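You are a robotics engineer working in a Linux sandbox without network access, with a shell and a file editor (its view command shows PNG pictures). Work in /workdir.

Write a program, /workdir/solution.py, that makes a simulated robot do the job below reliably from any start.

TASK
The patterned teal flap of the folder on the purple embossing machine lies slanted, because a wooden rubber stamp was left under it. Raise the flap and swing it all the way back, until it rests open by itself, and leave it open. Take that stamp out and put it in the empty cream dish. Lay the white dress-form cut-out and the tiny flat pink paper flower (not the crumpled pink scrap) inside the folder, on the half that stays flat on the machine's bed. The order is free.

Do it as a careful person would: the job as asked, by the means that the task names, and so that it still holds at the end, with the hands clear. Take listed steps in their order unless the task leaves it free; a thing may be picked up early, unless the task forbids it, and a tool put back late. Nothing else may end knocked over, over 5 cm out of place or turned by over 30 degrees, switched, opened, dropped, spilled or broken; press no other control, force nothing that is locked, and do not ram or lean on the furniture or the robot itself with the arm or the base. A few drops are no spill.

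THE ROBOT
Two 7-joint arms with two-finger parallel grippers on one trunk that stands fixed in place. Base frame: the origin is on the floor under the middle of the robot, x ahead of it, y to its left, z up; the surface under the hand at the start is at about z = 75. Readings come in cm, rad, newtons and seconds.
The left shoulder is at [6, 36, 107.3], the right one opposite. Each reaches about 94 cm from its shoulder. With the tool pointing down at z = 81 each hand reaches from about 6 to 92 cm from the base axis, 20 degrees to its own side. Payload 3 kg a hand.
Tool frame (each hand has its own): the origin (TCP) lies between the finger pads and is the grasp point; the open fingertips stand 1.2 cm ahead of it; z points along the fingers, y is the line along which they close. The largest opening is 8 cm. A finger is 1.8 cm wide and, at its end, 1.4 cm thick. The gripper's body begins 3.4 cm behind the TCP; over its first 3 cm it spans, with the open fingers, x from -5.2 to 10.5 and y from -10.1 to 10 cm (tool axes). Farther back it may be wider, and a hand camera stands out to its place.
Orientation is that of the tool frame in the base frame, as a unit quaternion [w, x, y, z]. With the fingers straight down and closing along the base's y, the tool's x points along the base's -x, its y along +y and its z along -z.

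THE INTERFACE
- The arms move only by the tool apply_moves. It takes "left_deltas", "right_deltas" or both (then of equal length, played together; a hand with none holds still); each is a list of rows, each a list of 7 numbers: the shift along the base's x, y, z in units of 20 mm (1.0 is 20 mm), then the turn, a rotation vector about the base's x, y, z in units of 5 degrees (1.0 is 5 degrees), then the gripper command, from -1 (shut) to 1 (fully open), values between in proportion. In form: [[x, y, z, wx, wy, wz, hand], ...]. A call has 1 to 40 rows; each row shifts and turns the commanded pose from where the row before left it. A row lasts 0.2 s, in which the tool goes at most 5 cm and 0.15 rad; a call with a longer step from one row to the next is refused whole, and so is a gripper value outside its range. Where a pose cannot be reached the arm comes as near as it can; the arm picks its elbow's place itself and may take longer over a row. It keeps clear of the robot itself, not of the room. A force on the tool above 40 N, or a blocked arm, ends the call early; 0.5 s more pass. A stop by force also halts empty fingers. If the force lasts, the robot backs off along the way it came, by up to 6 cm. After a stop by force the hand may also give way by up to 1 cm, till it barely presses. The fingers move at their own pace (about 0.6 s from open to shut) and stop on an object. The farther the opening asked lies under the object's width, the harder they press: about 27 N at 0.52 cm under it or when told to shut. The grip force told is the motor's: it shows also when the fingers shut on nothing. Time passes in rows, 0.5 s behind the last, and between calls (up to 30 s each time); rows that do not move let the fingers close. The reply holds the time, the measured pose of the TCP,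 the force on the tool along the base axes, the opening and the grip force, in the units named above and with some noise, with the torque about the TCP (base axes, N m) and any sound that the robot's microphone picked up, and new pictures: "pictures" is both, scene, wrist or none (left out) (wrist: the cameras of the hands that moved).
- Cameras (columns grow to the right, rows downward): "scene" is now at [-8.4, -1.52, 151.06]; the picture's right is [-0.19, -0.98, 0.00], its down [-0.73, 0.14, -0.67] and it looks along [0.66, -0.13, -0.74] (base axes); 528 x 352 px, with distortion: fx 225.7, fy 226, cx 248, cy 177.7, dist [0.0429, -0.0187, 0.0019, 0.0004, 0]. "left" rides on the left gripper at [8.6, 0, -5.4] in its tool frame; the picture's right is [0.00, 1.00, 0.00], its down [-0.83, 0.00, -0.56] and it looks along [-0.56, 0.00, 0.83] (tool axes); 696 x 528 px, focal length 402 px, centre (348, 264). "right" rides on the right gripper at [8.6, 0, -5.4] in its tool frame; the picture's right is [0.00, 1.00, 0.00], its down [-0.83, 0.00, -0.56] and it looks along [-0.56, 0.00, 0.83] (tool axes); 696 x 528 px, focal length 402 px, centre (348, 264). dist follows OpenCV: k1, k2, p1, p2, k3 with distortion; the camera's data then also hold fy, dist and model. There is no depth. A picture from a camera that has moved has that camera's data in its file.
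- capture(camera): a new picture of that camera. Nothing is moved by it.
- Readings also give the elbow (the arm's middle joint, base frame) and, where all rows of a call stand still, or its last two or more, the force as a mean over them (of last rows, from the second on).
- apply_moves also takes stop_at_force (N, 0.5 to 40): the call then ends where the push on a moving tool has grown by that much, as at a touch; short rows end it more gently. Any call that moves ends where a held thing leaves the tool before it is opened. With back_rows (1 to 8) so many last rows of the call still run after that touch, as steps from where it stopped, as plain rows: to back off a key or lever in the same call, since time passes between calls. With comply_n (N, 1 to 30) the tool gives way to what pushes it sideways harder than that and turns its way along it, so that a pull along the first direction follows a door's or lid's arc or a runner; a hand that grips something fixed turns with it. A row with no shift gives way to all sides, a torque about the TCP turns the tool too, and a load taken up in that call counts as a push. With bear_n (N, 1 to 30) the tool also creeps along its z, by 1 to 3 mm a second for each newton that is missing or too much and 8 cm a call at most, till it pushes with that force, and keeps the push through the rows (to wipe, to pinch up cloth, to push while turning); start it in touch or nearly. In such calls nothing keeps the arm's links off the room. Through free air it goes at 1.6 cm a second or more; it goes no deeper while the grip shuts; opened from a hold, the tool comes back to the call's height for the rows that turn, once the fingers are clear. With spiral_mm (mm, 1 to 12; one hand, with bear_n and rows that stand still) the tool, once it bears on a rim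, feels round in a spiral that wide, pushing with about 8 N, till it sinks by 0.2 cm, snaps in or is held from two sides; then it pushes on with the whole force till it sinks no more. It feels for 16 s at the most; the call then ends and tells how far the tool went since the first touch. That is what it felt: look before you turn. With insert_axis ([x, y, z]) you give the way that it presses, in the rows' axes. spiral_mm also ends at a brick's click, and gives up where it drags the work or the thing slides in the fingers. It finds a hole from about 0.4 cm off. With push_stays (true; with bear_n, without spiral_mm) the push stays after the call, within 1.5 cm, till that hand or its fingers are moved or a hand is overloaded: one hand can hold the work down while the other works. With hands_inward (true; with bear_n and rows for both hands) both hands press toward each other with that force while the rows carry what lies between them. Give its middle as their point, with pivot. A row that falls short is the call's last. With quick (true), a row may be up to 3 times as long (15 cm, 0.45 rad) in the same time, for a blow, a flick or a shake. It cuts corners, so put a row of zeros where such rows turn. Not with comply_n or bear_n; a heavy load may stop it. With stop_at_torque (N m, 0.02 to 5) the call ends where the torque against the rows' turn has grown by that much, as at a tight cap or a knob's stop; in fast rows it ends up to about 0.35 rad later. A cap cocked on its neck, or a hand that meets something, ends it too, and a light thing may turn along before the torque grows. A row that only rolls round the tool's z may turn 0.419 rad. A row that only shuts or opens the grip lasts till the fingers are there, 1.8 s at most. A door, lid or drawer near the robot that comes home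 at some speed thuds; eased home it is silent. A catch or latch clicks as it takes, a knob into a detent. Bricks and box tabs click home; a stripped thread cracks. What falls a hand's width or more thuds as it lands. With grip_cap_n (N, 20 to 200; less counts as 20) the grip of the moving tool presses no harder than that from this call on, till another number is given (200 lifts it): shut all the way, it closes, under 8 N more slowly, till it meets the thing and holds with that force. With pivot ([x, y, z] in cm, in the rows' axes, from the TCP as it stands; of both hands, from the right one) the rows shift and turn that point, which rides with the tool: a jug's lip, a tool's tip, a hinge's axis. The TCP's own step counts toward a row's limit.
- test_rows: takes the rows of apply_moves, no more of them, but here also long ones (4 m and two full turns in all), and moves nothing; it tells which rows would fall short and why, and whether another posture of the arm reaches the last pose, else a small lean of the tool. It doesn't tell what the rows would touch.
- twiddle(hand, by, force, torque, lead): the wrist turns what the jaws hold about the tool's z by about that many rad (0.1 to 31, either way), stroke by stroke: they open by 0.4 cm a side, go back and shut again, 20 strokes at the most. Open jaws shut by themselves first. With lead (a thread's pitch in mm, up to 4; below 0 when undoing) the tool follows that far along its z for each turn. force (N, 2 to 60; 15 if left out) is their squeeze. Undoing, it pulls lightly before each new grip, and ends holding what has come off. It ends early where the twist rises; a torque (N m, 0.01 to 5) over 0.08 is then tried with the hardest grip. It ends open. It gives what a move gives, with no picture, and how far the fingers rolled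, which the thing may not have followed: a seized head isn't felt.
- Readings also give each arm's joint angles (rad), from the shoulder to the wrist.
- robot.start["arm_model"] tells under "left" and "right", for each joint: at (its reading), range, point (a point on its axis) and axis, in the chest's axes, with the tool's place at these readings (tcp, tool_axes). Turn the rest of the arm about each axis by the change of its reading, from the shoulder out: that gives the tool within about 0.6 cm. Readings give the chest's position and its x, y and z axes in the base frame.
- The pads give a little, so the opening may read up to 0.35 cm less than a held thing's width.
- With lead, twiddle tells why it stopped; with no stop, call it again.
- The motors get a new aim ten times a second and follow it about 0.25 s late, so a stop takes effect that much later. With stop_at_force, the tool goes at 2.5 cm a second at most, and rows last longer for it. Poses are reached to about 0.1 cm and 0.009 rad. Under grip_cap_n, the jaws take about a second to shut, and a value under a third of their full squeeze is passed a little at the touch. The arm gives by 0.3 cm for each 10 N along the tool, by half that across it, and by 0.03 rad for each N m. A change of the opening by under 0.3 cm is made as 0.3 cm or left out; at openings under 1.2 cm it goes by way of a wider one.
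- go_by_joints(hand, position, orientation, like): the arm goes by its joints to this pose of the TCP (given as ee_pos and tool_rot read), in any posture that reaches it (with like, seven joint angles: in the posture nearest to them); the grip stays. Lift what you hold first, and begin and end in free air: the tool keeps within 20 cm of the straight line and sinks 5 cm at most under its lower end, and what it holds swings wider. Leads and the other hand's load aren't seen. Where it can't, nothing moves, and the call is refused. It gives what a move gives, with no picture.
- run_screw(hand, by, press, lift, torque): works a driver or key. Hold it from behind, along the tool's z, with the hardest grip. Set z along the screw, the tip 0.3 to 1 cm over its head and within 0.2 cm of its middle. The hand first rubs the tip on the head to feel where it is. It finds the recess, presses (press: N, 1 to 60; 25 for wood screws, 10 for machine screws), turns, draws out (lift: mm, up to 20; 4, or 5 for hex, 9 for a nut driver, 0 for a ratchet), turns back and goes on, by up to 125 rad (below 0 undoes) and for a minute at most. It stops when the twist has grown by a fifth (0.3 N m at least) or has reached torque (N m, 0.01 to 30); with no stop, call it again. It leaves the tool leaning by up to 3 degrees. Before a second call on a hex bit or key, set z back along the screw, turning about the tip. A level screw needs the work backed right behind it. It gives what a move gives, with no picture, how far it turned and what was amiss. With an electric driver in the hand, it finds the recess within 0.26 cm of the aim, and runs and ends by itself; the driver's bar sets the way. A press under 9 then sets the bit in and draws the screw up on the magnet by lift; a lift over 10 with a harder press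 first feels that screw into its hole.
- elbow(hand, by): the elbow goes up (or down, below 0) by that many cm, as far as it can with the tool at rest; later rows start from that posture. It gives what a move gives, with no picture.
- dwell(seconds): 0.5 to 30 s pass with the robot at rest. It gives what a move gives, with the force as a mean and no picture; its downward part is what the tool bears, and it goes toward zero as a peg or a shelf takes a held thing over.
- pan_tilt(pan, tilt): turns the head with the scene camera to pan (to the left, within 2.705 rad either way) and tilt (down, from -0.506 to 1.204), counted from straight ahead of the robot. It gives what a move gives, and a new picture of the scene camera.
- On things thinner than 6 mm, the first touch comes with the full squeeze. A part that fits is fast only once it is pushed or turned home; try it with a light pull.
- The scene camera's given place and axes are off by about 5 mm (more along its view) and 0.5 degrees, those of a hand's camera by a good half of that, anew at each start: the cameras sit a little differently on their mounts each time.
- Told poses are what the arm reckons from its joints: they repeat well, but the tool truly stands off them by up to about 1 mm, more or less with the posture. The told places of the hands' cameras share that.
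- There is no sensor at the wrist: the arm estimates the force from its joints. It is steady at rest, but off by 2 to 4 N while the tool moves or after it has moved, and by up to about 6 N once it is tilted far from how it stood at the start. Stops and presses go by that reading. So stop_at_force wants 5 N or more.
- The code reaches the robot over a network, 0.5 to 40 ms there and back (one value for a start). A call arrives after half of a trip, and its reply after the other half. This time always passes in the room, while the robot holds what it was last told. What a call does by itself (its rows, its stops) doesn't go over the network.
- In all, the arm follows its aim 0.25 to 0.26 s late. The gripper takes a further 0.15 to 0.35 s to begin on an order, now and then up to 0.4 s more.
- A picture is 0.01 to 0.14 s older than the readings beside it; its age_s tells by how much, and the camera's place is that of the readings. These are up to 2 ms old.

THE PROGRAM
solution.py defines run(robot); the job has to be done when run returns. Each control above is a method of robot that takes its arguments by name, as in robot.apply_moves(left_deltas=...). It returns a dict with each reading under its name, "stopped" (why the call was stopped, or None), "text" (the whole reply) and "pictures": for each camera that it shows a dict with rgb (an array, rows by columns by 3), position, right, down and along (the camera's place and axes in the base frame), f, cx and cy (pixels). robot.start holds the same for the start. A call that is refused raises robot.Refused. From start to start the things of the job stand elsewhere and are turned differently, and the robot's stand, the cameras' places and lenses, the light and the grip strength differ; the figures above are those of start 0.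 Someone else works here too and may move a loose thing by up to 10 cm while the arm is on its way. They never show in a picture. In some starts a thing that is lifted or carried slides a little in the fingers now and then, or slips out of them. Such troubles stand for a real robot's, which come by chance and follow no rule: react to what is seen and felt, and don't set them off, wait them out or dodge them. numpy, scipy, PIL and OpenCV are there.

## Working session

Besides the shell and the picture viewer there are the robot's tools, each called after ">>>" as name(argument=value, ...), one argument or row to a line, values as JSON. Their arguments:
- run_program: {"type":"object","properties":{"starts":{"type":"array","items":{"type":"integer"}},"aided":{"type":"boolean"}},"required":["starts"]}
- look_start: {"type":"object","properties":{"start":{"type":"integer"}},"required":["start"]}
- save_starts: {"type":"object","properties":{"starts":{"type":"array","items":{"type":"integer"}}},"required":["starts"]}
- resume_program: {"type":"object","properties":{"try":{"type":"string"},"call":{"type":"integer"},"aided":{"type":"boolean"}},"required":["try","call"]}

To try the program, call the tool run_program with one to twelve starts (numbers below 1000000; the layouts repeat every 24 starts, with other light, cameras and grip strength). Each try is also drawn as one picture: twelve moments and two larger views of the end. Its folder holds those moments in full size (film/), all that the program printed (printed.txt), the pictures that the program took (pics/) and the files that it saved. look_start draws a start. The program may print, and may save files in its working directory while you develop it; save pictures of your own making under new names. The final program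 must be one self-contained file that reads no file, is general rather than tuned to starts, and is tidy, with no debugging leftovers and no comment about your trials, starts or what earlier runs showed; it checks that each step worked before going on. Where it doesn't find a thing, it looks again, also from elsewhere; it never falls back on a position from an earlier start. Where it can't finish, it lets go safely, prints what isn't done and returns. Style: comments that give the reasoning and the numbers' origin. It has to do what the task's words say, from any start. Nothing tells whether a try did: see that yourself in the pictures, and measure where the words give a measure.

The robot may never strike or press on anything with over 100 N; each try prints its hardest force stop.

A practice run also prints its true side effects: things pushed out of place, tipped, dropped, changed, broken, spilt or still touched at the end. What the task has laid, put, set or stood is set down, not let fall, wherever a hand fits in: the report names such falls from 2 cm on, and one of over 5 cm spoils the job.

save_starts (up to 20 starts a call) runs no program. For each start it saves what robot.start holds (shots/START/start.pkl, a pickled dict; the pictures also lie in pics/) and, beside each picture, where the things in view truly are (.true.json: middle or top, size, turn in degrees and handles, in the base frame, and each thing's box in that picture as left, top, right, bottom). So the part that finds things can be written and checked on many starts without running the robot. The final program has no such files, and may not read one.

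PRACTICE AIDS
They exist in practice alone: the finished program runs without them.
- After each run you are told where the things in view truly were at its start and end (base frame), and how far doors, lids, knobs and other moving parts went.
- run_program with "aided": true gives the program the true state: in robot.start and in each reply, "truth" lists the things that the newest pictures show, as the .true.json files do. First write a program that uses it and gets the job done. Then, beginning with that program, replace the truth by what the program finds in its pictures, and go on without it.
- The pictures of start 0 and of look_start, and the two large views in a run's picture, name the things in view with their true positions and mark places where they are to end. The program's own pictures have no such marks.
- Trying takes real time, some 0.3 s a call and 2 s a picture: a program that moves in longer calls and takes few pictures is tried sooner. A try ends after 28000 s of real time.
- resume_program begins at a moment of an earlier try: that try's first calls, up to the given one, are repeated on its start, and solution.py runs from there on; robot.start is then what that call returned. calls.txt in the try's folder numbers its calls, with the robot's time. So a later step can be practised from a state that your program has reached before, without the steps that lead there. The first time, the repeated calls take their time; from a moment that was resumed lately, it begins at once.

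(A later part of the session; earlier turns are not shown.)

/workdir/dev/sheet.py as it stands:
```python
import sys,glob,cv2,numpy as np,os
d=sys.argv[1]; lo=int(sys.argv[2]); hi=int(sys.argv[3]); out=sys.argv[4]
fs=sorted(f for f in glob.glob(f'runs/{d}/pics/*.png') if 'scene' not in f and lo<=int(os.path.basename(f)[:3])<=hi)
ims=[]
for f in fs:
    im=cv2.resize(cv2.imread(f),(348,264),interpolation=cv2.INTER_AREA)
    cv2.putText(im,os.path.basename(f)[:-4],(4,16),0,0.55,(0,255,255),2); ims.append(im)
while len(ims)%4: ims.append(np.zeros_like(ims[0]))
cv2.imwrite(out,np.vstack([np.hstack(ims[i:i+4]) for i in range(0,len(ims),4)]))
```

View /workdir/dev/s149.png

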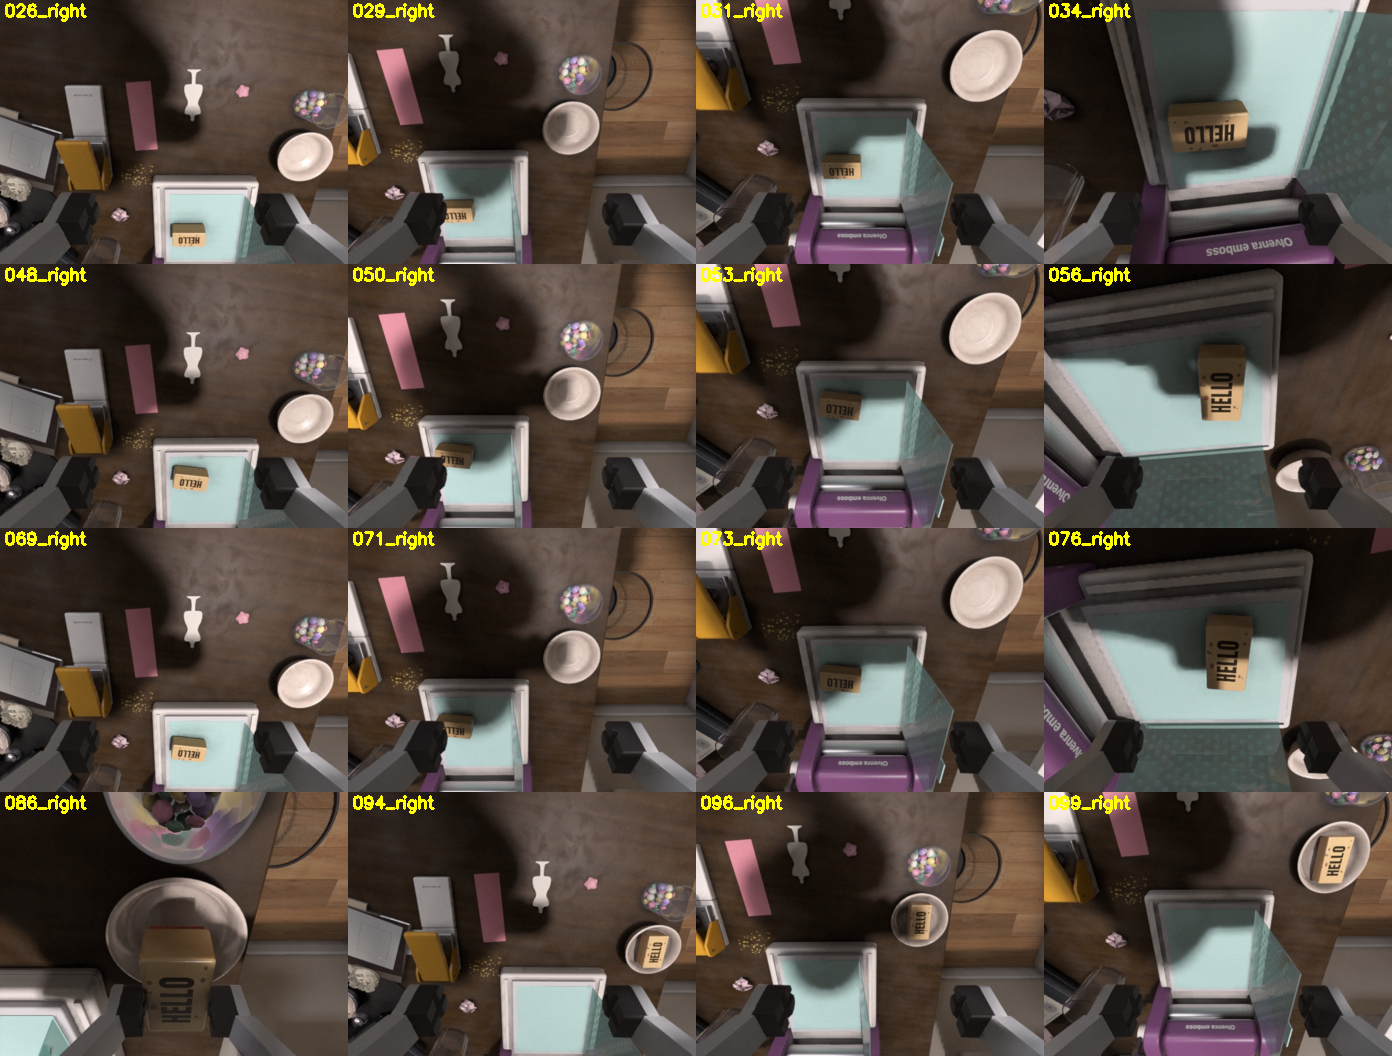

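```bash
cd /workdir; python3 dev/sheet.py 063_start153 105 171 dev/s153.png; python3 dev/sheet.py 063_start157 26 108 dev/s157.png; python3 dev/sheet.py 063_start158 76 127 dev/s158.png
```

```text
(no output)
```

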